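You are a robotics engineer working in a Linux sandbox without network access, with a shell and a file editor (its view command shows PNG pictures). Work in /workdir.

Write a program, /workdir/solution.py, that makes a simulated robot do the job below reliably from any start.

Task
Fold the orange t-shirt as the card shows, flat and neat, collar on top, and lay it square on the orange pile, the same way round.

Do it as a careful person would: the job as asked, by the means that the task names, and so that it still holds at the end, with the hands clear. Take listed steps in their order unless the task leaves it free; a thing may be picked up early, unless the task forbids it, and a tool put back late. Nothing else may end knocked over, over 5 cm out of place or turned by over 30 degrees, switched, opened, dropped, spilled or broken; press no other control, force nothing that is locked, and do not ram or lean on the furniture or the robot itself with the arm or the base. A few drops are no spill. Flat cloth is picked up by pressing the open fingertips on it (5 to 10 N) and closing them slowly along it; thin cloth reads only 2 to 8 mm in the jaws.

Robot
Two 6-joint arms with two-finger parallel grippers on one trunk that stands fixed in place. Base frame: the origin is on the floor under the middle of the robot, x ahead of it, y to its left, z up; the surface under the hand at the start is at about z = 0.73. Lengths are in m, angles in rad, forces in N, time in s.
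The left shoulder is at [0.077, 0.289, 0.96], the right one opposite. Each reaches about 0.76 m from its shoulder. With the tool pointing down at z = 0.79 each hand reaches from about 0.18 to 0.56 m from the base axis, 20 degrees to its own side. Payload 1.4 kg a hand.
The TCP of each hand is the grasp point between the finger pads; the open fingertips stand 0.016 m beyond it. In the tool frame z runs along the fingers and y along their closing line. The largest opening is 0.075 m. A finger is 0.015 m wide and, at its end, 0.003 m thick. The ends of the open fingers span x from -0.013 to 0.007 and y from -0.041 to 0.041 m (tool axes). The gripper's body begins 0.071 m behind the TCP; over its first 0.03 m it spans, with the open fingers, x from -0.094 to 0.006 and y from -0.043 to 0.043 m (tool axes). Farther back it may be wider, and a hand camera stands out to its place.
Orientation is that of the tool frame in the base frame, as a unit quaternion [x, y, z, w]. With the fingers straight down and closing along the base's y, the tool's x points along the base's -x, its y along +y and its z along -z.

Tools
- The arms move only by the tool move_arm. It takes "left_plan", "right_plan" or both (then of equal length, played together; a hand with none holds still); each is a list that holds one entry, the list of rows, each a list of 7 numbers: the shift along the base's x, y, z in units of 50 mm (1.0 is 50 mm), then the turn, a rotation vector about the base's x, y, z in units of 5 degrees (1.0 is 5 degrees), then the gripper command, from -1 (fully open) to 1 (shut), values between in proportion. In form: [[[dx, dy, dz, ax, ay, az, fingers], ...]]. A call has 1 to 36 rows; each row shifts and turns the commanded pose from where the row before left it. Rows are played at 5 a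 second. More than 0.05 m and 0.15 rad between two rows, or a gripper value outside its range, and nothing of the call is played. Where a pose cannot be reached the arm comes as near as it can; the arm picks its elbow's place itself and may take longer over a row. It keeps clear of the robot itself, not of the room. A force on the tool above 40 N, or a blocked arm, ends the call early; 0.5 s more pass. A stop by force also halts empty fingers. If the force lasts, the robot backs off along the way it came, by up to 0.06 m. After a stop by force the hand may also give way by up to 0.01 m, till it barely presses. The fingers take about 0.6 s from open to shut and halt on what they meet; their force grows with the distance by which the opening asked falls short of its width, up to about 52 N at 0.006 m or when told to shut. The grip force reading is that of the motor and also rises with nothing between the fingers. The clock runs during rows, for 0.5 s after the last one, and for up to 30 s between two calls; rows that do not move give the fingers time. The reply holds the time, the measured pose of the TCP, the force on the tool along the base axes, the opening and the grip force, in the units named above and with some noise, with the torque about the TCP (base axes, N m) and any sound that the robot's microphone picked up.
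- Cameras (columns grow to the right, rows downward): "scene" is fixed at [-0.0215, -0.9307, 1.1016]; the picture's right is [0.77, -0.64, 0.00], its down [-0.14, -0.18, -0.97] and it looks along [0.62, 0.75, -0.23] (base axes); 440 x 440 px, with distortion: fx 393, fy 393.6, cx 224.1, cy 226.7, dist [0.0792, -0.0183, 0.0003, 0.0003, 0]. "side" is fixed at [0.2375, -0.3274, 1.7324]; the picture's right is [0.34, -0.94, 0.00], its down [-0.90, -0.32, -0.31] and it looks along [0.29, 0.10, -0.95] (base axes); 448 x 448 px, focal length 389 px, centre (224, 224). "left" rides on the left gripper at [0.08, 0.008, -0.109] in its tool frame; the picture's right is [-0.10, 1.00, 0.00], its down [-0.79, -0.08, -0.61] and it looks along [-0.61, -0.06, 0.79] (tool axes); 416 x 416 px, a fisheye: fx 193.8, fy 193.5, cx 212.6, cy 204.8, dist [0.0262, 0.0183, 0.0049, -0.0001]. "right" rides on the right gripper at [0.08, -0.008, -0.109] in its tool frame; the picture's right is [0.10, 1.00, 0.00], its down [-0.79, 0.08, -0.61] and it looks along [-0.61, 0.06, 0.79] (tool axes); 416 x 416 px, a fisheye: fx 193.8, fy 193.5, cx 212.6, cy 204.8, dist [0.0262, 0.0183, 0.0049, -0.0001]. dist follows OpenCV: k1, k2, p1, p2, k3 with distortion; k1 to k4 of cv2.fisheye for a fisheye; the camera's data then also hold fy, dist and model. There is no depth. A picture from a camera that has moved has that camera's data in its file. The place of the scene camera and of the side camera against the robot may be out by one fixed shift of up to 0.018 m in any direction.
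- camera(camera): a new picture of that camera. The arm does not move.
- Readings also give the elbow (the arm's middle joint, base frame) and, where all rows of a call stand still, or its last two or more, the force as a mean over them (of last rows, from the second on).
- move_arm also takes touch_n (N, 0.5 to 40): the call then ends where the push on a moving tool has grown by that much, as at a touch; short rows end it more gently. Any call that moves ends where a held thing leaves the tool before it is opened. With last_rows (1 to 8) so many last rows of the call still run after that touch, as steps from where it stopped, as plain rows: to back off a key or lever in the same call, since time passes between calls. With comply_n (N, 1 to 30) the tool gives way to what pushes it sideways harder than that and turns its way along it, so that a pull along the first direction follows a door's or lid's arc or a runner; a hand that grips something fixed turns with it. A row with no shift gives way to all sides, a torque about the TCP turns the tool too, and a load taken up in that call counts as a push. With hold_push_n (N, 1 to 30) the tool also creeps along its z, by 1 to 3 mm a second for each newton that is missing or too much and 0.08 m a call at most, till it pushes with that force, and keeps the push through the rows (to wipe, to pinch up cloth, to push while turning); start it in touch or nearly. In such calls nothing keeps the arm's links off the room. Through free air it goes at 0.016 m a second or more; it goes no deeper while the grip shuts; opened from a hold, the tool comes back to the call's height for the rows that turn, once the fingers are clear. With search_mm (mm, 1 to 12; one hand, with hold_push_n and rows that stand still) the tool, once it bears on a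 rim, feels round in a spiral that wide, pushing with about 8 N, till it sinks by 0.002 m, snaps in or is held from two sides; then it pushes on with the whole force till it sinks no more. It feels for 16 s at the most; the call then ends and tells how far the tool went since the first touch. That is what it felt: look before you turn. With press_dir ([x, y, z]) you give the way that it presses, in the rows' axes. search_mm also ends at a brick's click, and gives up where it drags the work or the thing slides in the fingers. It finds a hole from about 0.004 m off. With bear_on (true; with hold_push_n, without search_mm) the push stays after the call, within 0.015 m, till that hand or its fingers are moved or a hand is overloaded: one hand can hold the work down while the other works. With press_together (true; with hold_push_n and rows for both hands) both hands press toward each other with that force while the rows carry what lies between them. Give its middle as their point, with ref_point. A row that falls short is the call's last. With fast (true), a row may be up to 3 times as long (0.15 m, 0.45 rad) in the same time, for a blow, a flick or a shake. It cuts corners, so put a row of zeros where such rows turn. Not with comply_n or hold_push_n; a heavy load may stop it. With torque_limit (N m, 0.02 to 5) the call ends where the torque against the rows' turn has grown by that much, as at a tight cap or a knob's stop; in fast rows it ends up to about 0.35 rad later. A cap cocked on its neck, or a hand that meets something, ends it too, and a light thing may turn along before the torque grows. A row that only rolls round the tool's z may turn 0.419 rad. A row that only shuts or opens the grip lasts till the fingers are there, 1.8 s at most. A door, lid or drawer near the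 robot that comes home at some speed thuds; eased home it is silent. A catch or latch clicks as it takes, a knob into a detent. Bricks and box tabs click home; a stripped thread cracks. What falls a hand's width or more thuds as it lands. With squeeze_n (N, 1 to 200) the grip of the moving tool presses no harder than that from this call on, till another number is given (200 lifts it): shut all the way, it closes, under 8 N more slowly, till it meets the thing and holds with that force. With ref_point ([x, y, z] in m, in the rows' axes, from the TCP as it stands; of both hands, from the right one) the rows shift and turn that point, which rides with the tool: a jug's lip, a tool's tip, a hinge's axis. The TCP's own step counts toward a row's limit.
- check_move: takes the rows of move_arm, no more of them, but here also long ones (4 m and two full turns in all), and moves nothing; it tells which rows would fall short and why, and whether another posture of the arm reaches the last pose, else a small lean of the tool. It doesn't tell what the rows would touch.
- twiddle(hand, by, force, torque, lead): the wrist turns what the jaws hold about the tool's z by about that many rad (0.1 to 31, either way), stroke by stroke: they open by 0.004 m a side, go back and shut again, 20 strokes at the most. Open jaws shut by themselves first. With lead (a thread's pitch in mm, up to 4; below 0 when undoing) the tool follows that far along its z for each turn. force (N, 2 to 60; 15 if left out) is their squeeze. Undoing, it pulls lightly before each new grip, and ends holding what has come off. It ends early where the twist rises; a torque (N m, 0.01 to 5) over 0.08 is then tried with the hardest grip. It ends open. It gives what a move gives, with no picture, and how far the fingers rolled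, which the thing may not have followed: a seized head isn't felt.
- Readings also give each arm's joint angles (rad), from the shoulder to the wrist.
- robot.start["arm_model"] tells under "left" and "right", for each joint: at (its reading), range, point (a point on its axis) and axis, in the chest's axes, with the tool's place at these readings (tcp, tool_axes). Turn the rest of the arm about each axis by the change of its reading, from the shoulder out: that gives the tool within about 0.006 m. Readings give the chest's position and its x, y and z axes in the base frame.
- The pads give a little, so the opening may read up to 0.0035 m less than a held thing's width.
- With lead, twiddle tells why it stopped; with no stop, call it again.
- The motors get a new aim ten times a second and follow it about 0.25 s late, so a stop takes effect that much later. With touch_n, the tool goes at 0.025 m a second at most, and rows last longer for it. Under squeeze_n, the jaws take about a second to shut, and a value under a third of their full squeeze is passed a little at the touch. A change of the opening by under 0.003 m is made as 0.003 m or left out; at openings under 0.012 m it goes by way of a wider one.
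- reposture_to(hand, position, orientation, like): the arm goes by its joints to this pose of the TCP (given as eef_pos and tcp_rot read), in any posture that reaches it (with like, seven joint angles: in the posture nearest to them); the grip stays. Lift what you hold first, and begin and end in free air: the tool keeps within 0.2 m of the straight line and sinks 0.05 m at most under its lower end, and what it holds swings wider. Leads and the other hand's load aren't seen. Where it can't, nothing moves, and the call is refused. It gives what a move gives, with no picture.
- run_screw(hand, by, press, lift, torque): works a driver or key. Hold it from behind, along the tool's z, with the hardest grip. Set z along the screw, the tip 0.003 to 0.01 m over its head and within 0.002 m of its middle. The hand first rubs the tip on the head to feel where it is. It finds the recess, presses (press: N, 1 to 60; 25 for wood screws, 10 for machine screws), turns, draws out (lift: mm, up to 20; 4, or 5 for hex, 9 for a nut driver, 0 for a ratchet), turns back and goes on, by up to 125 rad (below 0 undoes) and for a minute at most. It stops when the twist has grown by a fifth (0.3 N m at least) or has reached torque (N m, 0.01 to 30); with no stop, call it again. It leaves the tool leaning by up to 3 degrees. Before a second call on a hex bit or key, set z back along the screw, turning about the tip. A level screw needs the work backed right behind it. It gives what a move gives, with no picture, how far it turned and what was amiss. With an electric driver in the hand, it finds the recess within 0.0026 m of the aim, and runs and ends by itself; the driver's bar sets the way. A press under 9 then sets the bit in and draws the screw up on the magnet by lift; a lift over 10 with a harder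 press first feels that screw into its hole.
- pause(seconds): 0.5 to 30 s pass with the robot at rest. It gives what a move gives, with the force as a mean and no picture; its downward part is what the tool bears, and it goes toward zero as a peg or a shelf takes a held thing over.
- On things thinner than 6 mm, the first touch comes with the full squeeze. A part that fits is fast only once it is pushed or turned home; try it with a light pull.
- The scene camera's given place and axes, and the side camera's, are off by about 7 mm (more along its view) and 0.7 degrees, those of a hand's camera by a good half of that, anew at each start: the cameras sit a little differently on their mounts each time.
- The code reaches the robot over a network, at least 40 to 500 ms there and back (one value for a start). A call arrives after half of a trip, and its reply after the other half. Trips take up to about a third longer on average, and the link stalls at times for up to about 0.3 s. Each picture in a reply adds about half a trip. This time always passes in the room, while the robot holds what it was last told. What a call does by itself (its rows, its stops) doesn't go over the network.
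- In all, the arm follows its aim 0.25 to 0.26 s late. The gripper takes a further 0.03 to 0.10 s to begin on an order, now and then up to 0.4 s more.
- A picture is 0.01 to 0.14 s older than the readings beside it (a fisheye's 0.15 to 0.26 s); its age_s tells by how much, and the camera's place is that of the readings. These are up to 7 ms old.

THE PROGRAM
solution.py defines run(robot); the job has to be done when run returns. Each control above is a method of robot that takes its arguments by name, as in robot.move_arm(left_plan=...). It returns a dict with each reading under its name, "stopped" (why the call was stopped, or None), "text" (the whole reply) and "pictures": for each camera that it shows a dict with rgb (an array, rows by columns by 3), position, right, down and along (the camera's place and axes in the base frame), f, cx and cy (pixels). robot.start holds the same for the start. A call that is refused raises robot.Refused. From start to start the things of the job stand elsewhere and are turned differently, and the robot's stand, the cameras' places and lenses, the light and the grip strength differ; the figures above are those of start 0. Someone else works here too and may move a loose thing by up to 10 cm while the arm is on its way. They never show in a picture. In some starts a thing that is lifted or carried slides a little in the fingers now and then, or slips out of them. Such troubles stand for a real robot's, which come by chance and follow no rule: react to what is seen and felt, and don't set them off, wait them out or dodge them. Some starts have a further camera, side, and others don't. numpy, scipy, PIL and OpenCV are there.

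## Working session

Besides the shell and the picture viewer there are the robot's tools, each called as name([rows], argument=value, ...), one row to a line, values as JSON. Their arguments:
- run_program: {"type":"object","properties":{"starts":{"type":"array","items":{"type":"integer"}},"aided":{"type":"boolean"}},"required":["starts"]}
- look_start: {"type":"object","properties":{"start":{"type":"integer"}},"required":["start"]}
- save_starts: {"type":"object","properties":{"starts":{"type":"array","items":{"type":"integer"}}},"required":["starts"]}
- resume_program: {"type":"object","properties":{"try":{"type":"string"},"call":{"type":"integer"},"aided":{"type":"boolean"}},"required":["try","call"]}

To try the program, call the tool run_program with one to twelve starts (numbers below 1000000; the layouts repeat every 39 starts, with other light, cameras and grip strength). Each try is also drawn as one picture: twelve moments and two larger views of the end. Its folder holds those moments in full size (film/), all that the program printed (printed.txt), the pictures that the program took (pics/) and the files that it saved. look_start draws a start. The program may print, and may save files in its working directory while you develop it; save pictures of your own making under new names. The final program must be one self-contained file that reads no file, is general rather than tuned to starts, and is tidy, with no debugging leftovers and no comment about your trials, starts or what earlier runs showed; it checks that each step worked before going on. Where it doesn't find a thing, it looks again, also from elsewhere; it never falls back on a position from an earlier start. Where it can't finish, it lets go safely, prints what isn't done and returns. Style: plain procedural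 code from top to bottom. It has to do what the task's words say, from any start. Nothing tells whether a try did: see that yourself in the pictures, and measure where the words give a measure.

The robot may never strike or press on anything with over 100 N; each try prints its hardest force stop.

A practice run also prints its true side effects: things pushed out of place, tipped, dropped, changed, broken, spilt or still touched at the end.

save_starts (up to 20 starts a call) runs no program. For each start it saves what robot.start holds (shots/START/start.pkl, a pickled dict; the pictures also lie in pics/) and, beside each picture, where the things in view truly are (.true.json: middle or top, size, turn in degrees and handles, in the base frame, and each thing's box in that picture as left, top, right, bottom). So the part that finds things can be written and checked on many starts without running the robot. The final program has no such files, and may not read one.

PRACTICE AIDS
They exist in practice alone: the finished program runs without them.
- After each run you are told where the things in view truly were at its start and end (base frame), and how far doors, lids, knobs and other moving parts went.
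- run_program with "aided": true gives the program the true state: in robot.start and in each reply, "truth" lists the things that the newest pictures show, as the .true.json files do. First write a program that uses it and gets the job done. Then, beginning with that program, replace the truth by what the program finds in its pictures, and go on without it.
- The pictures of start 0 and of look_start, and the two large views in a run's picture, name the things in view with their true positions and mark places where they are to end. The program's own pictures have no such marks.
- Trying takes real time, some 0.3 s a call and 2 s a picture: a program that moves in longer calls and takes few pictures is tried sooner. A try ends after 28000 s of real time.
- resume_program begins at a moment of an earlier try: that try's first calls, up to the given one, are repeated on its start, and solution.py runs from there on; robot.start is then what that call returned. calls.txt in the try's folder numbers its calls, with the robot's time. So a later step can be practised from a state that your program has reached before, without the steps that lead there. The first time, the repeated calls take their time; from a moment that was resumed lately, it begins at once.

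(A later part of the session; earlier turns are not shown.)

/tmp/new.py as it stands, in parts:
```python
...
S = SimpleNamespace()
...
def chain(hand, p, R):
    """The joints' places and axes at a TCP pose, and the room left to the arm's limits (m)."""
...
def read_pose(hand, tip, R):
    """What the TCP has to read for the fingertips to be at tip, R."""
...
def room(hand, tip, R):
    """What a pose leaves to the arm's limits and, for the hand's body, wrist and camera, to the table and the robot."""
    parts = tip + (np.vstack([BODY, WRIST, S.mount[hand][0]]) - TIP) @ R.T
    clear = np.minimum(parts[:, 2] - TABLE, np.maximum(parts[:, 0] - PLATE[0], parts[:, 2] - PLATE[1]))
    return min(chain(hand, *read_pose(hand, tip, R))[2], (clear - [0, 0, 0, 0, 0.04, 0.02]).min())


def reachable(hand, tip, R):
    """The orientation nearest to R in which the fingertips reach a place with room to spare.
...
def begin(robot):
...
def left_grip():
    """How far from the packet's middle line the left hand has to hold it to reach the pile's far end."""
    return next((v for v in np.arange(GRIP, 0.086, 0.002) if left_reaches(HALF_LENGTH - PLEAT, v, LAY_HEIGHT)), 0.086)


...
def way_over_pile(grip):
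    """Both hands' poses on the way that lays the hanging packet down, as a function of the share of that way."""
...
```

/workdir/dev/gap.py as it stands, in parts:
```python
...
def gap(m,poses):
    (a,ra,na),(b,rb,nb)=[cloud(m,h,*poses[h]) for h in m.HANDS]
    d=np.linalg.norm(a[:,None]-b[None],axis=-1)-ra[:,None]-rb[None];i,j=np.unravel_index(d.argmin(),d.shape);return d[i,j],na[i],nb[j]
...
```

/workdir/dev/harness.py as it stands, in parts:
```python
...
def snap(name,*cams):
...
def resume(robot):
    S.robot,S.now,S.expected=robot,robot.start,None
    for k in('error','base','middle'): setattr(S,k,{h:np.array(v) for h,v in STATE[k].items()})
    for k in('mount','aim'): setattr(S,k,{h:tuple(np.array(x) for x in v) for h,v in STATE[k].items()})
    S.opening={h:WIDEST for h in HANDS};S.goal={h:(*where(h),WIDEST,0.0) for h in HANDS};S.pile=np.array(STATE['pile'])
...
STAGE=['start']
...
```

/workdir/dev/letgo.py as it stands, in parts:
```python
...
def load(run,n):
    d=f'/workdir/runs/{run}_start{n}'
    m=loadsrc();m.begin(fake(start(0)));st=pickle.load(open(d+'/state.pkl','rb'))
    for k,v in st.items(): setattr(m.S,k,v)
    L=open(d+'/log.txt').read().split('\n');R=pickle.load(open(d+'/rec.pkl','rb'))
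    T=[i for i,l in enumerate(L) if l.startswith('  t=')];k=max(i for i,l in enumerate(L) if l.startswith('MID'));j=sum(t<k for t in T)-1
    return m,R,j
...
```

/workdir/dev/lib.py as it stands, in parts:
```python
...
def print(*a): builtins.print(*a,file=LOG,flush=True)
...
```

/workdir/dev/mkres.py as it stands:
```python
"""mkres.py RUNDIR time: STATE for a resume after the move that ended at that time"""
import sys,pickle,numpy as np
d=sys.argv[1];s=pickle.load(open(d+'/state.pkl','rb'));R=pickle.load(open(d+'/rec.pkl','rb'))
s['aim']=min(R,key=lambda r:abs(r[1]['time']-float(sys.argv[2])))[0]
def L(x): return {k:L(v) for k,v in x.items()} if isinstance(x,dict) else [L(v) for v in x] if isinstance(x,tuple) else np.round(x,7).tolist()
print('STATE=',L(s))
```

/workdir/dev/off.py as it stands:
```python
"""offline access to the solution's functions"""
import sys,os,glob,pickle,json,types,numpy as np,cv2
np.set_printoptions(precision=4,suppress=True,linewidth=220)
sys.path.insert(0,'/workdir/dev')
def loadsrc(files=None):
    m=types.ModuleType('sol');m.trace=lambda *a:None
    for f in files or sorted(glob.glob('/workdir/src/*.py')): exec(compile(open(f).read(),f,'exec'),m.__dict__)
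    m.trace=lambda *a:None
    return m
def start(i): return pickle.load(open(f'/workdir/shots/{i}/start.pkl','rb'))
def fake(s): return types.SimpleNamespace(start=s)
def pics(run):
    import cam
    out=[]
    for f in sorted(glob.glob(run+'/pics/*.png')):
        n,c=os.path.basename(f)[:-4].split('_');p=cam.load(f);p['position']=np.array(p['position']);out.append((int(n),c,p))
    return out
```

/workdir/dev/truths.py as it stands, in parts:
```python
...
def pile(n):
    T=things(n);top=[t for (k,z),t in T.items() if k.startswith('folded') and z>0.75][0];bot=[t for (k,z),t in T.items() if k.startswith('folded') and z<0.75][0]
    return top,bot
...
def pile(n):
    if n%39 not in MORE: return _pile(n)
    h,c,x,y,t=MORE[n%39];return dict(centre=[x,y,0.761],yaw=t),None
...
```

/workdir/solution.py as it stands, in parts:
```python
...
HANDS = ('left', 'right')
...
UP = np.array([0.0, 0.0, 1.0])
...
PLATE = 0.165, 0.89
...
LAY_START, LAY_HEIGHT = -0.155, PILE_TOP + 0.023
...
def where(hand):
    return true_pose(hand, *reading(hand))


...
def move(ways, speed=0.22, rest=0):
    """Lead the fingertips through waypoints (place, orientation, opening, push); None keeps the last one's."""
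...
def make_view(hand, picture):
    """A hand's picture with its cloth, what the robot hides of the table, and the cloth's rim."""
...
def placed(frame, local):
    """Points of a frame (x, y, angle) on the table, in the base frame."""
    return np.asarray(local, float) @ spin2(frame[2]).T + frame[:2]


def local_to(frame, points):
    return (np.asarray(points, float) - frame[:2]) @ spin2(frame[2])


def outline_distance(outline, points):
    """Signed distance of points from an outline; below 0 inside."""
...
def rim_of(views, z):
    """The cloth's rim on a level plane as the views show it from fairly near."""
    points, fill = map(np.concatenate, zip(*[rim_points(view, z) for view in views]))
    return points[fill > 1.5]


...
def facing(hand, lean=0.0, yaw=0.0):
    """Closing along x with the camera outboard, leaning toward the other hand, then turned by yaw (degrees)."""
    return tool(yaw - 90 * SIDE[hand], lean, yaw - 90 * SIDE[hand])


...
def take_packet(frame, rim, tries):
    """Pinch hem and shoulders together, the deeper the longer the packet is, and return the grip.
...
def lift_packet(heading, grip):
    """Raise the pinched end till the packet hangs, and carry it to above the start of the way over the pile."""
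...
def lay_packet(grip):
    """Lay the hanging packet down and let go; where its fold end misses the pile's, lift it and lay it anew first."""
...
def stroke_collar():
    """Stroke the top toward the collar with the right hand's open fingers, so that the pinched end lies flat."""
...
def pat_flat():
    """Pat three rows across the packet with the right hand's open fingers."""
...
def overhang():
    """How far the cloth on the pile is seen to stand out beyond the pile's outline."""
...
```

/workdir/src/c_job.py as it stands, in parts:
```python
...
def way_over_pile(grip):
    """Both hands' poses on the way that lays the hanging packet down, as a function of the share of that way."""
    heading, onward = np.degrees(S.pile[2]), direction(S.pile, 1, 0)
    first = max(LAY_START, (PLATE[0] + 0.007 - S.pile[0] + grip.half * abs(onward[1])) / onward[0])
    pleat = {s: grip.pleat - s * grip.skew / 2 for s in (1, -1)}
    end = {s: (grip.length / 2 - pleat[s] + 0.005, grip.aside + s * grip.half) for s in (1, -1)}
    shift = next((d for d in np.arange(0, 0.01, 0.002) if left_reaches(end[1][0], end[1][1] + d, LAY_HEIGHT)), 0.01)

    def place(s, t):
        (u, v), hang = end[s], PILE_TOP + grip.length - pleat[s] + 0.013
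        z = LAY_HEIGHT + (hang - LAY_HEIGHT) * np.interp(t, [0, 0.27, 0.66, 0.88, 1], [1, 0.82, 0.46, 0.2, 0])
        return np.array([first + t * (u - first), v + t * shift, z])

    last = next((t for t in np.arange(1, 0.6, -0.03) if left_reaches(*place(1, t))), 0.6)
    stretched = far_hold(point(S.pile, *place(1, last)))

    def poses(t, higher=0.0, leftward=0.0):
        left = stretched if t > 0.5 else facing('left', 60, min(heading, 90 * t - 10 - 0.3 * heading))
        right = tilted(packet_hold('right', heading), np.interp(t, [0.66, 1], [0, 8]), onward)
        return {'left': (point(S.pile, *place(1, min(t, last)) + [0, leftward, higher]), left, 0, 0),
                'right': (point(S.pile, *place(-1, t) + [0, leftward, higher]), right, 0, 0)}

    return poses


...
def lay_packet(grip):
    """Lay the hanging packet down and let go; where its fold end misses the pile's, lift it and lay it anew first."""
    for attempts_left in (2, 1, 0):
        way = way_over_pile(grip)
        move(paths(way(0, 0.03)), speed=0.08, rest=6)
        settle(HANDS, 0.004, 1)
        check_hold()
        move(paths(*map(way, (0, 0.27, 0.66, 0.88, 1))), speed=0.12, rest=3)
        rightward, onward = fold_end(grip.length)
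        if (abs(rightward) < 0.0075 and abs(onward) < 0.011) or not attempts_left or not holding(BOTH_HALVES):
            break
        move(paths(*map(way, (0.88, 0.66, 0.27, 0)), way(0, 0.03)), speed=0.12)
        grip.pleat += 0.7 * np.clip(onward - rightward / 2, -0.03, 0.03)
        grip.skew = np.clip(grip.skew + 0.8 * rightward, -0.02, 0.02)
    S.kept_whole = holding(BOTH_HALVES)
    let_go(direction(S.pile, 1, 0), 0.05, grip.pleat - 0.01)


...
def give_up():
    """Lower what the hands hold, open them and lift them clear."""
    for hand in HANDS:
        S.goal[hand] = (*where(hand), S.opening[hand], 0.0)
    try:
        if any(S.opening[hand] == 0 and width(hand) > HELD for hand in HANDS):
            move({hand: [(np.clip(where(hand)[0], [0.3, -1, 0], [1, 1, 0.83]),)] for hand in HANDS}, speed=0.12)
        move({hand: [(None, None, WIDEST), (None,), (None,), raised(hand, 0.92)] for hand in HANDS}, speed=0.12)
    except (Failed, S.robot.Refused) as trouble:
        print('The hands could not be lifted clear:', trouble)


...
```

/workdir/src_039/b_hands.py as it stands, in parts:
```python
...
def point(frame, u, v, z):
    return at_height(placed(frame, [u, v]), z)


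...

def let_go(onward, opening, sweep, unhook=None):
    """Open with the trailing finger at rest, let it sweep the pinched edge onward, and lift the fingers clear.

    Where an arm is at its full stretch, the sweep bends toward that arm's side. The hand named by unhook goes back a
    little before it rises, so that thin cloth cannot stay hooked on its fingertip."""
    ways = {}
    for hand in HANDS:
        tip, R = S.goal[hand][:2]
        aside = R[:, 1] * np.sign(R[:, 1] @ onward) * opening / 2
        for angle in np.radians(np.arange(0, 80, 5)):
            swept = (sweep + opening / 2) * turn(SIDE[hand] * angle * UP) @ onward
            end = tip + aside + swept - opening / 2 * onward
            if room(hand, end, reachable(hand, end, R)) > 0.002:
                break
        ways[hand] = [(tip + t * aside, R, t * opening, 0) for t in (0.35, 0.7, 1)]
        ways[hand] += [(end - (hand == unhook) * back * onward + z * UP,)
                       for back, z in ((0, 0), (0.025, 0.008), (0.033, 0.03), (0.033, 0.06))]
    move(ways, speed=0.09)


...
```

```bash
cd /workdir; cat > dev/layplan.py <<'EOF'
import sys;sys.path.insert(0,'/workdir/dev')
from letgo import *
import gap as G
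for a in sys.argv[1:]:
    run,n=a.split(':');d=f'/workdir/runs/{run}_start{n}'
    m=loadsrc();m.begin(fake(start(0)));S=m.S
    for k,v in pickle.load(open(d+'/state.pkl','rb')).items(): setattr(S,k,v)
    grip=m.SimpleNamespace(length=0.25,pleat=0.069,skew=0.004,aside=0.002+(m.left_grip()-m.GRIP)/2,half=(m.left_grip()+m.GRIP)/2-0.003)
    way=m.way_over_pile(grip);print(a,S.pile)
    for args in((0,.035,.03),(0,.032,.008),(0,.03),(0,),(.27,),(.66,),(.88,),(1,)):
        w=way(*args);P={h:(w[h][0],m.reachable(h,*w[h][:2])) for h in m.HANDS};rd={h:m.read_pose(h,*P[h]) for h in m.HANDS};g=G.gap(m,rd)
        t,Q=P['left'];print('  ',str(args).ljust(18),t,'room %.3f (asked %.3f)'%(m.room('left',t,Q),m.room('left',*w['left'][:2])),'lean %.0f bearing %.0f slope %.0f'%(np.degrees(np.arccos(-Q[2,2])),np.degrees(np.arctan2(Q[1,2],Q[0,2])),np.degrees(np.arcsin(Q[2,1]))),'gap %.3f %s %s'%g,'elbow',m.chain('right',*rd['right'])[0][2],'wrist',t+Q@(m.WRIST-m.TIP))
EOF
python3 dev/layplan.py 040:391 040:420 039:491 040:283
```

```text
040:391 [ 0.3487 -0.4529  0.341 ]
   (0, 0.035, 0.03)   [ 0.1688 -0.4095  1.002 ] room 0.026 (asked -0.045) lean 80 bearing -104 slope 6 gap 0.021 rail upper elbow [ 0.0908 -0.361   1.2195] wrist [ 0.2056 -0.2413  1.0788]
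   (0, 0.032, 0.008)  [ 0.1762 -0.4303  0.999 ] room 0.020 (asked -0.064) lean 86 bearing -104 slope 7 gap 0.025 rail upper elbow [ 0.0999 -0.3809  1.2145] wrist [ 0.213  -0.255   1.0578]
   (0, 0.03)          [ 0.1789 -0.4378  0.997 ] room 0.022 (asked -0.071) lean 92 bearing -104 slope 9 gap 0.027 rail upper elbow [ 0.1032 -0.388   1.2122] wrist [ 0.2157 -0.2573  1.0372]
   (0,)               [ 0.1789 -0.4378  0.967 ] room 0.022 (asked -0.061) lean 89 bearing -104 slope 8 gap 0.025 rail upper elbow [ 0.114  -0.4093  1.2035] wrist [ 0.2157 -0.2597  1.0166]
   (0.27,)            [ 0.2343 -0.4181  0.9359] room 0.019 (asked -0.027) lean 75 bearing -82 slope -2 gap 0.043 rail upper elbow [ 0.1503 -0.4296  1.185 ] wrist [ 0.2146 -0.2553  1.0289]
   (0.66,)            [ 0.3145 -0.3897  0.8736] room 0.023 (asked 0.015) lean 72 bearing -62 slope -1 gap 0.079 body upper elbow [ 0.2107 -0.4497  1.1406] wrist [ 0.2406 -0.2496  0.9758]
   (0.88,)            [ 0.3597 -0.3737  0.8286] room 0.024 (asked 0.018) lean 72 bearing -60 slope 0 gap 0.117 rail cam elbow [ 0.2322 -0.4504  1.1217] wrist [ 0.2812 -0.2352  0.9297]
   (1,)               [ 0.3843 -0.3649  0.794 ] room 0.016 (asked 0.016) lean 69 bearing -64 slope -1 gap 0.115 rail cam elbow [ 0.2462 -0.452   1.1053] wrist [ 0.317  -0.2268  0.9032]
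040:420 [ 0.3008 -0.4392 -0.0434]
   (0, 0.035, 0.03)   [ 0.1794 -0.3328  1.002 ] room 0.033 (asked 0.033) lean 60 bearing -99 slope 0 gap 0.043 rail cam elbow [ 0.0494 -0.2737  1.2194] wrist [ 0.201  -0.1999  1.134 ]
   (0, 0.032, 0.008)  [ 0.1784 -0.3548  0.999 ] room 0.027 (asked 0.016) lean 63 bearing -99 slope 0 gap 0.038 body upper elbow [ 0.0572 -0.2919  1.2223] wrist [ 0.2001 -0.2152  1.1239]
   (0, 0.03)          [ 0.1781 -0.3628  0.997 ] room 0.021 (asked 0.010) lean 63 bearing -99 slope 0 gap 0.034 rail upper elbow [ 0.064  -0.3107  1.2238] wrist [ 0.1997 -0.2232  1.1219]
   (0,)               [ 0.1781 -0.3628  0.967 ] room 0.021 (asked 0.021) lean 60 bearing -99 slope 0 gap 0.030 rail upper elbow [ 0.0729 -0.334   1.2234] wrist [ 0.1997 -0.2299  1.099 ]
   (0.27,)            [ 0.229  -0.365   0.9359] room 0.022 (asked 0.022) lean 60 bearing -92 slope -0 gap 0.061 rail upper elbow [ 0.1086 -0.3859  1.212 ] wrist [ 0.2349 -0.2305  1.0679]
   (0.66,)            [ 0.3027 -0.3682  0.8736] room 0.048 (asked 0.048) lean 69 bearing -72 slope -0 gap 0.106 body upper elbow [ 0.1606 -0.4251  1.1835] wrist [ 0.2564 -0.2217  0.9829]
   (0.88,)            [ 0.3442 -0.37    0.8286] room 0.034 (asked 0.034) lean 69 bearing -72 slope -0 gap 0.105 rail cam elbow [ 0.1821 -0.4373  1.1672] wrist [ 0.298  -0.2235  0.9379]
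   (1,)               [ 0.3668 -0.371   0.794 ] room 0.018 (asked 0.018) lean 69 bearing -72 slope -0 gap 0.104 rail cam elbow [ 0.1972 -0.4467  1.1524] wrist [ 0.3206 -0.2245  0.9033]
039:491 [ 0.3594 -0.464   0.115 ]
   (0, 0.035, 0.03)   [ 0.1938 -0.3815  1.002 ] room 0.021 (asked -0.013) lean 69 bearing -101 slope 2 gap 0.041 rail upper elbow [ 0.0816 -0.3424  1.2225] wrist [ 0.2218 -0.2308  1.1118]
   (0, 0.032, 0.008)  [ 0.1964 -0.4034  0.999 ] room 0.022 (asked -0.032) lean 75 bearing -101 slope 3 gap 0.038 rail upper elbow [ 0.0895 -0.3614  1.2196] wrist [ 0.2243 -0.242   1.0924]
   (0, 0.03)          [ 0.1973 -0.4113  0.997 ] room 0.025 (asked -0.039) lean 78 bearing -101 slope 4 gap 0.038 rail upper elbow [ 0.0922 -0.3684  1.2181] wrist [ 0.2252 -0.2453  1.0818]
   (0,)               [ 0.1973 -0.4113  0.967 ] room 0.024 (asked -0.028) lean 75 bearing -101 slope 3 gap 0.037 rail upper elbow [ 0.1029 -0.3903  1.2116] wrist [ 0.2252 -0.2499  1.0604]
   (0.27,)            [ 0.2558 -0.4046  0.9359] room 0.019 (asked -0.011) lean 69 bearing -84 slope -1 gap 0.065 body upper elbow [ 0.1352 -0.4119  1.1977] wrist [ 0.2403 -0.2518  1.0453]
   (0.66,)            [ 0.3402 -0.3948  0.8736] room 0.023 (asked 0.023) lean 72 bearing -63 slope 0 gap 0.101 body upper elbow [ 0.1995 -0.45    1.1484] wrist [ 0.269  -0.2525  0.9747]
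   (0.88,)            [ 0.3879 -0.3893  0.8286] room 0.019 (asked 0.013) lean 75 bearing -63 slope 0 gap 0.125 finger finger elbow [ 0.2295 -0.4612  1.1146] wrist [ 0.3144 -0.2424  0.9213]
   (1,)               [ 0.4139 -0.3863  0.794 ] room 0.005 (asked 0.004) lean 74 bearing -61 slope 1 gap 0.123 rail cam elbow [ 0.2433 -0.4646  1.0957] wrist [ 0.3341 -0.2455  0.8909]
040:283 [ 0.3794 -0.451   0.2988]
   (0, 0.035, 0.03)   [ 0.2016 -0.4001  1.002 ] room 0.024 (asked -0.040) lean 77 bearing -103 slope 5 gap 0.053 rail upper elbow [ 0.1014 -0.3667  1.2176] wrist [ 0.2367 -0.2357  1.0874]
   (0, 0.032, 0.008)  [ 0.208  -0.4211  0.999 ] room 0.020 (asked -0.059) lean 83 bearing -103 slope 6 gap 0.058 rail upper elbow [ 0.1044 -0.374   1.2157] wrist [ 0.2432 -0.2487  1.0667]
   (0, 0.03)          [ 0.2104 -0.4288  0.997 ] room 0.020 (asked -0.065) lean 86 bearing -103 slope 7 gap 0.059 rail upper elbow [ 0.1079 -0.3808  1.2136] wrist [ 0.2455 -0.253   1.0556]
   (0,)               [ 0.2104 -0.4288  0.967 ] room 0.019 (asked -0.055) lean 83 bearing -103 slope 6 gap 0.056 rail upper elbow [ 0.1201 -0.4016  1.2053] wrist [ 0.2455 -0.2563  1.0347]
   (0.27,)            [ 0.2666 -0.4114  0.9359] room 0.024 (asked -0.023) lean 74 bearing -79 slope 5 gap 0.061 rail upper elbow [ 0.1601 -0.4251  1.1839] wrist [ 0.2303 -0.2526  1.0308]
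   (0.66,)            [ 0.3479 -0.3864  0.8736] room 0.023 (asked 0.023) lean 72 bearing -63 slope -0 gap 0.113 rail upper elbow [ 0.223  -0.4488  1.1318] wrist [ 0.2753 -0.2448  0.9747]
   (0.88,)            [ 0.3937 -0.3723  0.8286] room 0.020 (asked 0.020) lean 72 bearing -63 slope -0 gap 0.125 rail cam elbow [ 0.2521 -0.4547  1.0956] wrist [ 0.3212 -0.2307  0.9297]
   (1,)               [ 0.4187 -0.3646  0.794 ] room 0.011 (asked 0.008) lean 71 bearing -60 slope 1 gap 0.122 rail cam elbow [ 0.2648 -0.455   1.0771] wrist [ 0.3401 -0.2293  0.8992]
```

```bash
cd /workdir; python3 dev/mkres.py runs/040_start469 282.3 > dev/state469.py; python3 - <<'EOF' >> dev/state469.py
import sys;sys.path.insert(0,'/workdir/dev')
from off import *
import re
d='/workdir/runs/040_start469';m=loadsrc();m.begin(fake(start(0)))
for k,v in pickle.load(open(d+'/state.pkl','rb')).items(): setattr(m.S,k,v)
V=[m.make_view(h,p) for h,p in pickle.load(open(d+'/set_round.pkl','rb'))]
fr=[np.array(re.findall(r'\[([^\]]*)\]',l)[1].split(),float) for l in open(d+'/log.txt') if l.startswith('SEE round')][-1]
rim=m.local_to(fr,m.rim_of(V,m.PACKET_RIM));rim=rim[np.abs(m.outline_distance(m.PACKET,rim))<0.06]
m.S.now=min(pickle.load(open(d+'/rec.pkl','rb')),key=lambda r:abs(r[1]['time']-282.3))[1]
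m.move=m.pinch=lambda *a,**k:None
g=m.take_packet(fr,rim,0);print('GRIP0=',{k:float(v) for k,v in vars(g).items()});print('HEADING=',float(fr[2]))
EOF
tail -2 dev/state469.py
cat > dev/r469.py <<'EOF'
SPLIT=[None]
@wrap
def _move(old,ways,**k):
    if not SPLIT[0]: return old(ways,**k)
    n=len(list(ways.values())[0]);cuts=[0]+SPLIT[0][1]+[n]
    for i,(a,b) in enumerate(zip(cuts,cuts[1:])):
        old({h:w[a:b] for h,w in ways.items()},**k);snap('%s%d'%(SPLIT[0][0],i),'scene')
@wrap
def _let_go(old,*a,**k):
    SPLIT[0]=('let',[3,4]);old(*a,**k);SPLIT[0]=None
def run(robot):
    resume(robot);S.opening={h:0 for h in HANDS};S.goal={h:(*where(h),0,0.0) for h in HANDS};STAGE[0]='turn_over_onto_pile'
    grip=SimpleNamespace(**GRIP0);lift_packet(HEADING,grip);lay_packet(grip)
    move({'left': [(where('left')[0] + [0, 0.1, 0.06], facing('left', 55)), ((0.36, 0.2, 0.97), facing('left', 25))]});snap('away','scene')
    SPLIT[0]=('stroke',[6]);stroke_collar();SPLIT[0]=None
    pat_flat();snap('end2','scene');overhang()
EOF
cat src/*.py dev/harness.py dev/state469.py dev/r469.py > solution.py; cp -r src src_040; python3 -c "import ast;ast.parse(open('solution.py').read())"
```

```text
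GRIP0= {'length': 0.2525530744200675, 'pleat': 0.07155307442006753, 'skew': 0.004, 'aside': -0.0005548265871470246, 'half': 0.06911304578530429}
HEADING= 0.1787
```

resume_program(try="040_start469", call=145, aided=true)

```text
start 469: the program ran to its end; ended at 376 s after 31 calls; force stops 0; side effects: none; picture: runs/041_start469/film.png
truly, at the start (base frame, m): orange t-shirt middle [0.434, -0.05, 0.732], its own corners (two of the hem, then the upper outer ends) [[0.174, 0.132, 0.732], [0.174, -0.232, 0.733], [0.561, -0.325, 0.733], [0.561, 0.224, 0.733]], the middle of its top edge [0.658, -0.05, 0.732], 100% lying open; folded orange t-shirt middle [0.351, -0.454, 0.761], turned -69.0 degrees; folded orange t-shirt middle [0.349, -0.448, 0.74], turned -71.0 degrees; small brown beer bottle middle [0.38, 0.503, 0.8], turned -10.0 degrees; small green beer bottle middle [0.467, 0.503, 0.8], turned 60.0 degrees
truly, at the end (base frame, m): orange t-shirt middle [0.357, -0.444, 0.781], its own corners (two of the hem, then the upper outer ends) [[0.426, -0.385, 0.781], [0.418, -0.448, 0.782], [0.393, -0.377, 0.785], [0.41, -0.468, 0.784]], the middle of its top edge [0.478, -0.405, 0.746], 29% lying open; folded orange t-shirt middle [0.351, -0.454, 0.761], turned -69.0 degrees; folded orange t-shirt middle [0.349, -0.448, 0.74], turned -71.0 degrees; small green beer bottle middle [0.467, 0.503, 0.8], turned 60.0 degrees; folding card middle [0.703, -0.483, 0.863], turned -91.0 degrees
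```

```bash
cd /workdir; cat > dev/steps.py <<'EOF'
import sys,re,glob,numpy as np
np.set_printoptions(linewidth=200)
for d in sorted(glob.glob(f'/workdir/runs/{sys.argv[1]}_start*')):
    t=None;print(d[-12:])
    for l in open(d+'/log.txt'):
        if l.startswith('   truth'): t=eval(l[8:])
        elif l.startswith('   pile') and t and re.match('mid|let|away|stroke|end|pat',t['snap']):
            x=np.array(re.findall(r'-?\d+\.\d+',l),float);a=np.radians(x[3]+90);c,s=np.cos(a),np.sin(a)
            def loc(p): p=np.atleast_2d(p);q=p[:,:2]-x[:2];return np.round(1e3*np.stack([q[:,0]*c+q[:,1]*s,-q[:,0]*s+q[:,1]*c,p[:,2]-0.771],-1)).astype(int)
            C=loc(t['corners']);q=[C[np.argmax(C[:,0]*a+C[:,1]*b)] for a,b in((-1,1),(-1,-1),(1,1),(1,-1))]
            print(' ',t['snap'].ljust(8),'centre',loc(t['centre'])[0],'neck',loc(t['neck'])[0],'foldL',q[0],'foldR',q[1],'farL',q[2],'farR',q[3],'top',round(1e3*(t['top_z']-.771)),x[[0,1,3]])
        elif len(sys.argv)>2 and l.startswith('  t='): print('    ',l.strip()[:170])
EOF
python3 dev/steps.py 041 v
```

```text
041_start469
     t=289.8 w=923 l [ 0.1854 -0.4253  0.9778] err[  8   7 -21] F[-3  7 -1] w0.0076 g50 r [ 0.2192 -0.5551  0.9894] err[-5  7 -6] F[-2  6 -3] w0.0081 g16
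     t=292.4 w=940 l [ 0.1844 -0.4382  0.9837] err[  4   2 -13] F[1 1 0] w0.0076 g50 r [ 0.223  -0.5626  0.9886] err[-4  7 -4] F[-2  6 -4] w0.0081 g15
     t=293.8 w=948 l [ 0.1838 -0.4388  0.9851] err[  4   1 -12] F[-1  3  0] w0.0076 g49 r [ 0.2227 -0.5638  0.9889] err[-4  6 -4] F[-2  3 -1] w0.0081 g15
     t=299.7 w=1000 l [ 0.3812 -0.3718  0.8075] err[-3 -5 14] F[-6  9  3] w0.0076 g50 r [ 0.4151 -0.4943  0.7928] err[-12   4  -1] F[-7  5  3] w0.0083 g17
  mid0     centre [-25   4  15] neck [28  9 36] foldL [-118  108   10] foldR [-138  -91    1] farL [ 51 102  29] farR [ 47 -93   6] top 54 [  0.351  -0.454 -69.   ]
     t=304.1 w=1055 l [ 0.4067 -0.3566  0.7965] err[0 0 3] F[-5  9  2] w0.0499 g0 r [ 0.4512 -0.4929  0.7943] err[ 1 -3 -3] F[-7  5  1] w0.0505 g0
  let0     centre [-23   4  14] neck [45  4 33] foldL [-119  109   10] foldR [-137  -90    1] farL [91 89  6] farR [ 85 -77  32] top 41 [  0.351  -0.454 -69.   ]
     t=306.7 w=1080 l [ 0.4594 -0.3371  0.7946] err[-6 -1  2] F[-6  9  4] w0.0499 g1 r [ 0.5081 -0.4707  0.7927] err[ 0 -1 -5] F[-6  5  0] w0.0505 g0
  let1     centre [ 7  8 14] neck [102   5  26] foldL [-90 115   4] foldR [-112  -83   23] farL [125  98  14] farR [125 -85  -1] top 47 [  0.351  -0.454 -69.   ]
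     t=309.6 w=1103 l [ 0.4616 -0.3357  0.8465] err[-3  0 -7] F[ 5 -8 -2] w0.0498 g0 r [ 0.5086 -0.4702  0.8522] err[ 0 -1 -5] F[ 6 -5  2] w0.0505 g0
  let2     centre [10  8 13] neck [137   1 -20] foldL [-90 114   5] foldR [-112  -83   23] farL [152  88  -8] farR [123 -89  -9] top 46 [  0.351  -0.454 -69.   ]
     t=314.4 w=1123 l [0.3603 0.1989 0.9706] err[ 0 -1  1] F[ 3 -1  1] w0.0498 g0
  away     centre [10  8 13] neck [137   1 -20] foldL [-90 114   5] foldR [-112  -83   23] farL [152  89  -8] farR [123 -89  -9] top 46 [  0.351  -0.454 -69.   ]
     t=321.0 w=1160 r [ 0.4961 -0.4542  0.8348] err[ 4 -2 -6] F[-1 -1 -2] w0.0475 g0
  stroke0  centre [10  8 13] neck [136   1 -21] foldL [-90 115   5] foldR [-111  -84   23] farL [152  89  -8] farR [122 -89 -11] top 45 [  0.351  -0.454 -69.   ]
     t=326.4 w=1190 r [ 0.4668 -0.3642  0.8403] err[ 6 -2 -1] F[-1  1 -1] w0.0475 g0
  stroke1  centre [ 9  7 13] neck [137   0 -22] foldL [-90 114   6] foldR [-111  -84   23] farL [152  89  -9] farR [121 -89 -13] top 45 [  0.351  -0.454 -69.   ]
     t=340.5 w=1311 r [ 0.3066 -0.5605  0.8292] err[ 3 -7 -2] F[ 0  1 -2] w0.0445 g0
     t=352.9 w=1398 r [ 0.371  -0.5344  0.8291] err[ 4 -3 -2] F[-1  1  0] w0.0445 g0
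     t=365.3 w=1450 r [ 0.435  -0.5132  0.8284] err[ 2 -6 -3] F[ 0  0 -2] w0.0445 g0
  end2     centre [ 9  7 10] neck [136   0 -25] foldL [-91 115   5] foldR [-118  -78    7] farL [152  91  -9] farR [120 -92  -4] top 29 [  0.351  -0.454 -69.   ]
     t=369.9 w=1455 r [ 0.4064 -0.4533  0.9811] err[-3 -1 -4] F[ 4 -2  1] w0.0725 g0
     t=375.0 w=1459 r [ 0.3457 -0.5115  0.9801] err[-4  1 -5] F[ 4 -3  2] w0.0725 g0
```

```bash
cd /workdir; cat > dev/drag.py <<'EOF'
import sys,re,glob,pickle,numpy as np
rows=[]
for run in sys.argv[1:]:
  for d in sorted(glob.glob(f'/workdir/runs/{run}_start*')):
    T={};t=None;last=None;hands=None
    for l in open(d+'/log.txt'):
        if l.startswith('   truth'): t=eval(l[8:])
        elif l.startswith('  t='): last=l
        elif l.startswith('MID'): hands=last
        elif l.startswith('   pile') and t and re.match('mid|end',t['snap']):
            t['pile']=np.array(re.findall(r'-?\d+\.\d+',l),float);T[t['snap'][:3]]=t
    if len(T)<2: continue
    x=T['mid']['pile'];a=np.radians(x[3]+90);c,s=np.cos(a),np.sin(a)
    def loc(p): p=np.atleast_2d(p);q=p[:,:2]-x[:2];return 1e3*np.stack([q[:,0]*c+q[:,1]*s,-q[:,0]*s+q[:,1]*c,p[:,2]-0.771],-1)
    Q={k:(lambda C:[C[np.argmax(C[:,0]*a+C[:,1]*b)] for a,b in((-1,1),(-1,-1))])(loc(t['corners'])) for k,t in T.items()}
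    dl,dr=[Q['end'][i][0]-Q['mid'][i][0] for i in(0,1)];z=[float(v.split()[2]) for v in re.findall(r'[lr] \[([^\]]*)\]',hands)]
    dc=loc(T['end']['centre'])[0,0]-loc(T['mid']['centre'])[0,0]
    rows.append([dc,dl,dr,*(1e3*(np.array(z)-0.771)),1e3*(T['mid']['top_z']-0.771),loc(T['mid']['neck'])[0,2],np.degrees(a),loc(T['end']['neck'])[0,2],d[-12:]])
for r in sorted(rows,key=lambda r:-r[0]): print(r[-1],'centre %3.0f  foldL %3.0f foldR %3.0f | hand z %3.0f %3.0f top %3.0f neckz %3.0f yaw %3.0f | end neck z %3.0f'%tuple(r[:-1]))
print(np.corrcoef(np.array([r[:-1] for r in rows],float).T)[0].round(2))
EOF
python3 dev/drag.py 026 028 034 039 040
```

```text
040_start469 centre  30  foldL  25 foldR  11 | hand z  37  20 top  54 neckz  37 yaw  21 | end neck z -17
039_start469 centre  23  foldL  33 foldR   4 | hand z  32  26 top  51 neckz  33 yaw  21 | end neck z   9
028_start283 centre  17  foldL   5 foldR  18 | hand z  38  26 top  54 neckz  31 yaw  18 | end neck z   2
039_start491 centre  16  foldL   7 foldR   4 | hand z  37  25 top  64 neckz  30 yaw   9 | end neck z  12
040_start528 centre  12  foldL  -0 foldR  -1 | hand z  33  25 top  74 neckz  37 yaw  14 | end neck z   9
040_start488 centre  11  foldL   2 foldR   3 | hand z  33  27 top  54 neckz  35 yaw  -2 | end neck z   2
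028_start294 centre  10  foldL   2 foldR   3 | hand z  37  26 top  66 neckz  42 yaw  12 | end neck z   9
040_start530 centre   9  foldL   2 foldR  -2 | hand z  34  27 top  65 neckz  37 yaw   7 | end neck z   3
026_start240 centre   9  foldL  -1 foldR  -0 | hand z  30  27 top  59 neckz  35 yaw  -9 | end neck z  19
034_start374 centre   9  foldL  -0 foldR   0 | hand z  34  27 top  66 neckz  32 yaw  10 | end neck z  16
034_start273 centre   8  foldL   6 foldR  -3 | hand z  31  25 top  61 neckz  32 yaw   2 | end neck z  18
034_start292 centre   8  foldL   1 foldR  -0 | hand z  33  25 top  63 neckz  36 yaw  -1 | end neck z   7
034_start289 centre   8  foldL   1 foldR  -1 | hand z  32  28 top  65 neckz  37 yaw  -1 | end neck z  14
040_start485 centre   8  foldL  -1 foldR  -4 | hand z  34  25 top  52 neckz  35 yaw  -1 | end neck z   2
028_start301 centre   8  foldL   3 foldR  -1 | hand z  34  24 top  66 neckz  38 yaw  13 | end neck z  17
026_start248 centre   8  foldL  -2 foldR   3 | hand z  36  26 top  54 neckz  32 yaw  16 | end neck z   3
026_start244 centre   7  foldL   1 foldR  -2 | hand z  38  28 top  73 neckz  37 yaw   8 | end neck z  15
028_start304 centre   7  foldL   2 foldR  -2 | hand z  31  24 top  63 neckz  34 yaw -12 | end neck z   8
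040_start508 centre   7  foldL   0 foldR   0 | hand z  33  23 top  54 neckz  35 yaw  21 | end neck z   4
039_start498 centre   7  foldL  -0 foldR   3 | hand z  37  25 top  63 neckz  38 yaw  -1 | end neck z   9
039_start471 centre   7  foldL   1 foldR   2 | hand z  31  23 top  47 neckz  29 yaw  -6 | end neck z   2
039_start499 centre   7  foldL   1 foldR   1 | hand z  34  25 top  51 neckz  32 yaw -12 | end neck z   2
026_start247 centre   7  foldL   4 foldR  -3 | hand z  31  27 top  75 neckz  38 yaw  14 | end neck z   8
028_start335 centre   6  foldL  -3 foldR   1 | hand z  33  27 top  61 neckz  31 yaw   8 | end neck z  12
026_start243 centre   6  foldL  -0 foldR  -0 | hand z  32  25 top  53 neckz  37 yaw  13 | end neck z   9
039_start479 centre   6  foldL  -1 foldR   1 | hand z  33  27 top  62 neckz  33 yaw  12 | end neck z   9
026_start239 centre   6  foldL  -5 foldR   1 | hand z  32  22 top  51 neckz  29 yaw   9 | end neck z   2
026_start236 centre   6  foldL   2 foldR  -1 | hand z  32  23 top  50 neckz  30 yaw   7 | end neck z   6
026_start252 centre   6  foldL   9 foldR  -1 | hand z  34  23 top  55 neckz  38 yaw   3 | end neck z   3
026_start249 centre   6  foldL   4 foldR  -2 | hand z  29  22 top  58 neckz  27 yaw   5 | end neck z  14
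039_start485 centre   6  foldL   3 foldR   0 | hand z  33  27 top  51 neckz  29 yaw   0 | end neck z   2
026_start241 centre   6  foldL  -2 foldR  -1 | hand z  35  24 top  62 neckz  35 yaw  -1 | end neck z   7
028_start341 centre   6  foldL  -5 foldR   0 | hand z  33  23 top  66 neckz  32 yaw  -8 | end neck z   8
034_start382 centre   6  foldL   0 foldR   0 | hand z  34  24 top  50 neckz  32 yaw -12 | end neck z   2
026_start238 centre   6  foldL   1 foldR   3 | hand z  33  25 top  51 neckz  36 yaw -14 | end neck z   2
028_start333 centre   6  foldL   7 foldR   2 | hand z  35  26 top  57 neckz  34 yaw  13 | end neck z   9
039_start489 centre   6  foldL   0 foldR   4 | hand z  34  27 top  61 neckz  37 yaw  13 | end neck z   7
034_start284 centre   5  foldL  -1 foldR  -1 | hand z  33  24 top  67 neckz  32 yaw  12 | end neck z   2
028_start296 centre   5  foldL  -2 foldR  -6 | hand z  33  28 top  58 neckz  29 yaw   6 | end neck z   6
039_start493 centre   5  foldL  -2 foldR   0 | hand z  32  21 top  46 neckz  30 yaw   1 | end neck z   2
039_start480 centre   5  foldL   1 foldR  -1 | hand z  31  23 top  48 neckz  29 yaw   1 | end neck z   2
026_start251 centre   5  foldL   1 foldR  -2 | hand z  30  26 top  51 neckz  36 yaw  -1 | end neck z   3
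034_start380 centre   5  foldL   1 foldR  -3 | hand z  31  23 top  53 neckz  39 yaw  -8 | end neck z  10
040_start517 centre   4  foldL  -1 foldR  -1 | hand z  34  26 top  59 neckz  32 yaw  18 | end neck z  11
040_start482 centre   4  foldL  -0 foldR  -1 | hand z  32  26 top  53 neckz  35 yaw  15 | end neck z   4
040_start493 centre   4  foldL   7 foldR  -1 | hand z  32  21 top  52 neckz  31 yaw   1 | end neck z   6
034_start381 centre   4  foldL  -1 foldR  -2 | hand z  34  24 top  48 neckz  31 yaw  -1 | end neck z   2
028_start342 centre   4  foldL   3 foldR  -1 | hand z  36  24 top  56 neckz  36 yaw  -1 | end neck z   2
028_start293 centre   4  foldL   2 foldR  -2 | hand z  33  25 top  52 neckz  37 yaw  -2 | end neck z   2
034_start276 centre   4  foldL   0 foldR  -0 | hand z  29  22 top  51 neckz  32 yaw  -5 | end neck z   2
034_start274 centre   4  foldL   5 foldR  -2 | hand z  32  22 top  44 neckz  34 yaw  21 | end neck z   2
040_start283 centre   3  foldL   0 foldR  -2 | hand z  34  28 top  54 neckz  28 yaw  19 | end neck z  14
034_start281 centre   3  foldL   0 foldR  -3 | hand z  32  26 top  51 neckz  29 yaw  15 | end neck z   2
034_start285 centre   3  foldL   0 foldR  -3 | hand z  31  23 top  56 neckz  33 yaw   1 | end neck z   2
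039_start488 centre   3  foldL  -1 foldR  -0 | hand z  32  24 top  47 neckz  35 yaw  -2 | end neck z   2
028_start302 centre   3  foldL  -3 foldR  -1 | hand z  31  25 top  52 neckz  34 yaw  -8 | end neck z  18
040_start420 centre   2  foldL  -4 foldR   0 | hand z  37  24 top  53 neckz  43 yaw  -1 | end neck z   3
039_start482 centre   1  foldL   6 foldR   1 | hand z  30  27 top  50 neckz  32 yaw  15 | end neck z -28
[ 1.    0.73  0.64  0.36 -0.05  0.18  0.09  0.32 -0.07]
```

```bash
cd /workdir; python3 - <<'EOF'
def rep(a,b):
    global s
    assert s.count(a)==1,a
    s=s.replace(a,b)
p='/workdir/src/b_hands.py';s=open(p).read()
rep("def let_go(onward, opening, sweep, unhook=None):","def let_go(onward, opening, sweep, unhook=None, rise=0.0):")
rep("        tip, R = S.goal[hand][:2]\n        aside","        tip, R = S.goal[hand][0] + rise * UP, S.goal[hand][1]\n        aside")
open(p,'w').write(s)
p='/workdir/src/c_job.py';s=open(p).read()
rep("0.05, grip.pleat - 0.01)","0.05, grip.pleat - 0.01, rise=0.007)")
rep('''    """Both hands' poses on the way that lays the hanging packet down, as a function of the share of that way."""
''','''    """Both hands' poses on the way that lays the hanging packet down, as a function of the share of that way.

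    It begins clear of the plate and, the farther the left hand reaches across, the farther ahead of the right arm."""
''')
rep('''    first = max(LAY_START, (PLATE[0] + 0.007 - S.pile[0] + grip.half * abs(onward[1])) / onward[0])
''','''    nearest = PLATE[0] + 0.007 + 0.3 * max(0, -0.36 - placed(S.pile, (LAY_START, grip.half))[1])
    first = max(LAY_START, (nearest - S.pile[0] + grip.half * abs(onward[1])) / onward[0])
''')
rep('''        return {'left': (point(S.pile, *place(1, min(t, last)) + [0, leftward, higher]), left, 0, 0),
                'right': (point(S.pile, *place(-1, t) + [0, leftward, higher]), right, 0, 0)}
''','''        return {'left': (point(S.pile, *place(1, min(t, last))) + [0, leftward, higher], left, 0, 0),
                'right': (point(S.pile, *place(-1, t)) + [0, leftward, higher], right, 0, 0)}
''')
open(p,'w').write(s)
EOF
python3 dev/layplan.py 040:391 040:420 039:491 034:289 | cut -c1-130 | grep -v "(0.66\|(0.88\|(1,)"; sed -i 's/^    pat_flat();snap.*$/    snap("end2","scene")/' dev/r469.py; cat src/*.py dev/harness.py dev/state469.py dev/r469.py > solution.py
```

```text
040:391 [ 0.3487 -0.4529  0.341 ]
   (0, 0.035, 0.03)   [ 0.1952 -0.402   1.002 ] room 0.026 (asked -0.045) lean 80 bearing -104 slope 6 gap 0.043 rail upper elbow 
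   (0, 0.032, 0.008)  [ 0.1952 -0.424   0.999 ] room 0.020 (asked -0.064) lean 86 bearing -104 slope 7 gap 0.040 rail upper elbow 
   (0, 0.03)          [ 0.1952 -0.432   0.997 ] room 0.019 (asked -0.070) lean 89 bearing -104 slope 8 gap 0.040 rail upper elbow 
   (0,)               [ 0.1952 -0.432   0.967 ] room 0.019 (asked -0.060) lean 86 bearing -104 slope 7 gap 0.037 rail upper elbow 
   (0.27,)            [ 0.2463 -0.4139  0.9359] room 0.020 (asked -0.026) lean 75 bearing -82 slope -2 gap 0.053 rail upper elbow 
040:420 [ 0.3008 -0.4392 -0.0434]
   (0, 0.035, 0.03)   [ 0.1791 -0.3328  1.002 ] room 0.033 (asked 0.033) lean 60 bearing -99 slope 0 gap 0.043 rail cam elbow [ 0.
   (0, 0.032, 0.008)  [ 0.1791 -0.3548  0.999 ] room 0.027 (asked 0.016) lean 63 bearing -99 slope 0 gap 0.038 body upper elbow [ 
   (0, 0.03)          [ 0.1791 -0.3628  0.997 ] room 0.021 (asked 0.010) lean 63 bearing -99 slope 0 gap 0.035 rail upper elbow [ 
   (0,)               [ 0.1791 -0.3628  0.967 ] room 0.021 (asked 0.021) lean 60 bearing -99 slope 0 gap 0.031 rail upper elbow [ 
   (0.27,)            [ 0.2298 -0.365   0.9359] room 0.022 (asked 0.022) lean 60 bearing -92 slope -0 gap 0.062 rail upper elbow [
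039:491 [ 0.3594 -0.464   0.115 ]
   (0, 0.035, 0.03)   [ 0.1973 -0.3813  1.002 ] room 0.020 (asked -0.014) lean 69 bearing -101 slope 2 gap 0.043 rail upper elbow 
   (0, 0.032, 0.008)  [ 0.1973 -0.4033  0.999 ] room 0.022 (asked -0.032) lean 75 bearing -101 slope 3 gap 0.039 rail upper elbow 
   (0, 0.03)          [ 0.1973 -0.4113  0.997 ] room 0.025 (asked -0.039) lean 78 bearing -101 slope 4 gap 0.038 rail upper elbow 
   (0,)               [ 0.1973 -0.4113  0.967 ] room 0.024 (asked -0.028) lean 75 bearing -101 slope 3 gap 0.037 rail upper elbow 
   (0.27,)            [ 0.2558 -0.4046  0.9359] room 0.019 (asked -0.011) lean 69 bearing -84 slope -1 gap 0.065 body upper elbow 
034:289 [ 0.3645 -0.4389 -0.0533]
   (0, 0.035, 0.03)   [ 0.2135 -0.3297  1.002 ] room 0.038 (asked 0.038) lean 60 bearing -99 slope 0 gap 0.043 rail upper elbow [ 
   (0, 0.032, 0.008)  [ 0.2135 -0.3517  0.999 ] room 0.022 (asked 0.022) lean 60 bearing -99 slope 0 gap 0.032 rail upper elbow [ 
   (0, 0.03)          [ 0.2135 -0.3597  0.997 ] room 0.028 (asked 0.016) lean 63 bearing -99 slope 0 gap 0.030 rail upper elbow [ 
   (0,)               [ 0.2135 -0.3597  0.967 ] room 0.028 (asked 0.028) lean 60 bearing -99 slope 0 gap 0.025 rail upper elbow [ 
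   (0.27,)            [ 0.2722 -0.3629  0.9359] room 0.025 (asked 0.025) lean 60 bearing -93 slope 0 gap 0.061 rail upper elbow [ 
```

resume_program(try="040_start469", call=145, aided=true)

```text
start 469: the program ran to its end; ended at 328 s after 21 calls; force stops 0; side effects: none; picture: runs/042_start469/film.png
truly, at the start (base frame, m): orange t-shirt middle [0.434, -0.05, 0.732], its own corners (two of the hem, then the upper outer ends) [[0.174, 0.132, 0.732], [0.174, -0.232, 0.733], [0.561, -0.325, 0.733], [0.561, 0.224, 0.733]], the middle of its top edge [0.658, -0.05, 0.732], 100% lying open; folded orange t-shirt middle [0.351, -0.454, 0.761], turned -69.0 degrees; folded orange t-shirt middle [0.349, -0.448, 0.74], turned -71.0 degrees; small brown beer bottle middle [0.38, 0.503, 0.8], turned -10.0 degrees; small green beer bottle middle [0.467, 0.503, 0.8], turned 60.0 degrees
truly, at the end (base frame, m): orange t-shirt middle [0.346, -0.449, 0.783], its own corners (two of the hem, then the upper outer ends) [[0.422, -0.382, 0.781], [0.415, -0.449, 0.781], [0.377, -0.385, 0.787], [0.394, -0.474, 0.784]], the middle of its top edge [0.468, -0.406, 0.763], 29% lying open; folded orange t-shirt middle [0.351, -0.454, 0.761], turned -69.0 degrees; folded orange t-shirt middle [0.349, -0.448, 0.74], turned -71.0 degrees; folding card middle [0.703, -0.483, 0.863], turned -91.0 degrees; small brown beer bottle middle [0.38, 0.503, 0.8], turned -10.0 degrees; small green beer bottle middle [0.467, 0.503, 0.8], turned 60.0 degrees; small green beer bottle middle [0.467, 0.589, 0.8], turned 20.0 degrees
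```

```bash
cd /workdir; python3 dev/steps.py 042 v; grep MID runs/042*/log.txt
```

```text
042_start469
     t=289.8 w=70 l [ 0.2017 -0.4226  0.9801] err[  6   4 -19] F[-3  8 -1] w0.0076 g50 r [ 0.2376 -0.5499  0.9895] err[-5  7 -5] F[-2  6 -3] w0.0081 g16
     t=292.6 w=86 l [ 0.201  -0.433   0.9909] err[ 5  1 -6] F[ 0  8 -1] w0.0076 g50 r [ 0.2378 -0.5584  0.9883] err[-5  6 -5] F[-2  7 -4] w0.0081 g15
     t=294.0 w=94 l [ 0.2008 -0.4334  0.9919] err[ 5  1 -5] F[0 3 0] w0.0076 g49 r [ 0.239 -0.559  0.988] err[-3  5 -5] F[-4  6 -3] w0.0081 g15
     t=299.9 w=137 l [ 0.3789 -0.3721  0.8068] err[-5 -5 13] F[-6  9  4] w0.0076 g50 r [ 0.4151 -0.4943  0.7918] err[-12   4  -2] F[-4  2  4] w0.0083 g17
  mid0     centre [-27   3  15] neck [26  9 37] foldL [-121  107   10] foldR [-136  -93    1] farL [ 49 102  28] farR [ 47 -92   5] top 54 [  0.351  -0.454 -69.   ]
     t=303.8 w=177 l [ 0.404  -0.3553  0.7948] err[-3  2 -5] F[-2  3  2] w0.0499 g0 r [ 0.4492 -0.4911  0.7996] err[-1 -1 -5] F[-6  5  1] w0.0505 g0
  let0     centre [-25   3  14] neck [45  7 32] foldL [-121  107   10] foldR [-136  -93    1] farL [87 92  8] farR [ 72 -88   2] top 44 [  0.351  -0.454 -69.   ]
     t=306.4 w=194 l [ 0.4665 -0.3326  0.799 ] err[ 1  4 -1] F[-5  9  4] w0.0498 g0 r [ 0.5089 -0.4715  0.8003] err[ 1 -2 -4] F[-6  5  0] w0.0505 g0
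  let1     centre [-4  7 13] neck [130   3   0] foldL [-102  116    6] foldR [-128  -84   18] farL [125  93  10] farR [110 -92   0] top 38 [  0.351  -0.454 -69.   ]
     t=309.1 w=211 l [ 0.4622 -0.3346  0.8518] err[-3  2 -8] F[ 5 -6 -2] w0.0498 g0 r [ 0.5076 -0.4699  0.8605] err[-1  0 -4] F[ 6 -5  2] w0.0505 g0
  let2     centre [-4  7 13] neck [126   3  -8] foldL [-102  116    5] foldR [-128  -84   17] farL [135  92  17] farR [110 -92   0] top 37 [  0.351  -0.454 -69.   ]
     t=314.0 w=221 l [0.3579 0.2019 0.9705] err[-2  2  1] F[ 3 -1  1] w0.0498 g0
  away     centre [-4  7 13] neck [126   3  -8] foldL [-102  116    5] foldR [-128  -84   17] farL [134  92  17] farR [110 -92   0] top 37 [  0.351  -0.454 -69.   ]
     t=320.7 w=233 r [ 0.4953 -0.4552  0.8353] err[ 3 -3 -6] F[-1  0 -2] w0.0475 g0
  stroke0  centre [-4  7 13] neck [126   3  -8] foldL [-102  116    5] foldR [-129  -84   16] farL [134  92  17] farR [110 -92   0] top 35 [  0.351  -0.454 -69.   ]
     t=326.1 w=246 r [ 0.4665 -0.3652  0.8403] err[ 6 -3 -1] F[-1  1 -1] w0.0475 g0
  stroke1  centre [-3  6 12] neck [126   3  -8] foldL [-102  116    6] foldR [-129  -84   16] farL [135  92  17] farR [110 -93  -1] top 35 [  0.351  -0.454 -69.   ]
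  end2     centre [-3  6 12] neck [126   3  -8] foldL [-102  116    6] foldR [-129  -84   16] farL [135  92  17] farR [110 -93  -1] top 35 [  0.351  -0.454 -69.   ]
MID mid0 -0.0060 -0.0007
```

```bash
cd /workdir; python3 - <<'EOF'
def rep(a,b):
    global s
    assert s.count(a)==1,a
    s=s.replace(a,b)
p='/workdir/src/b_hands.py';s=open(p).read()
rep("def let_go(onward, opening, sweep, unhook=None, rise=0.0):","def let_go(onward, opening, sweep, unhook=None, rises=(0, 0)):")
rep('''    for hand in HANDS:
        tip, R = S.goal[hand][0] + rise''','''    for hand, rise in zip(HANDS, rises):
        tip, R = S.goal[hand][0] + rise''')
open(p,'w').write(s)
p='/workdir/src/c_job.py';s=open(p).read()
rep("rise=0.007)","rises=(0.019, 0.005))")
open(p,'w').write(s)
EOF
cat src/*.py dev/harness.py dev/state469.py dev/r469.py > solution.py
```

```text
(no output)
```

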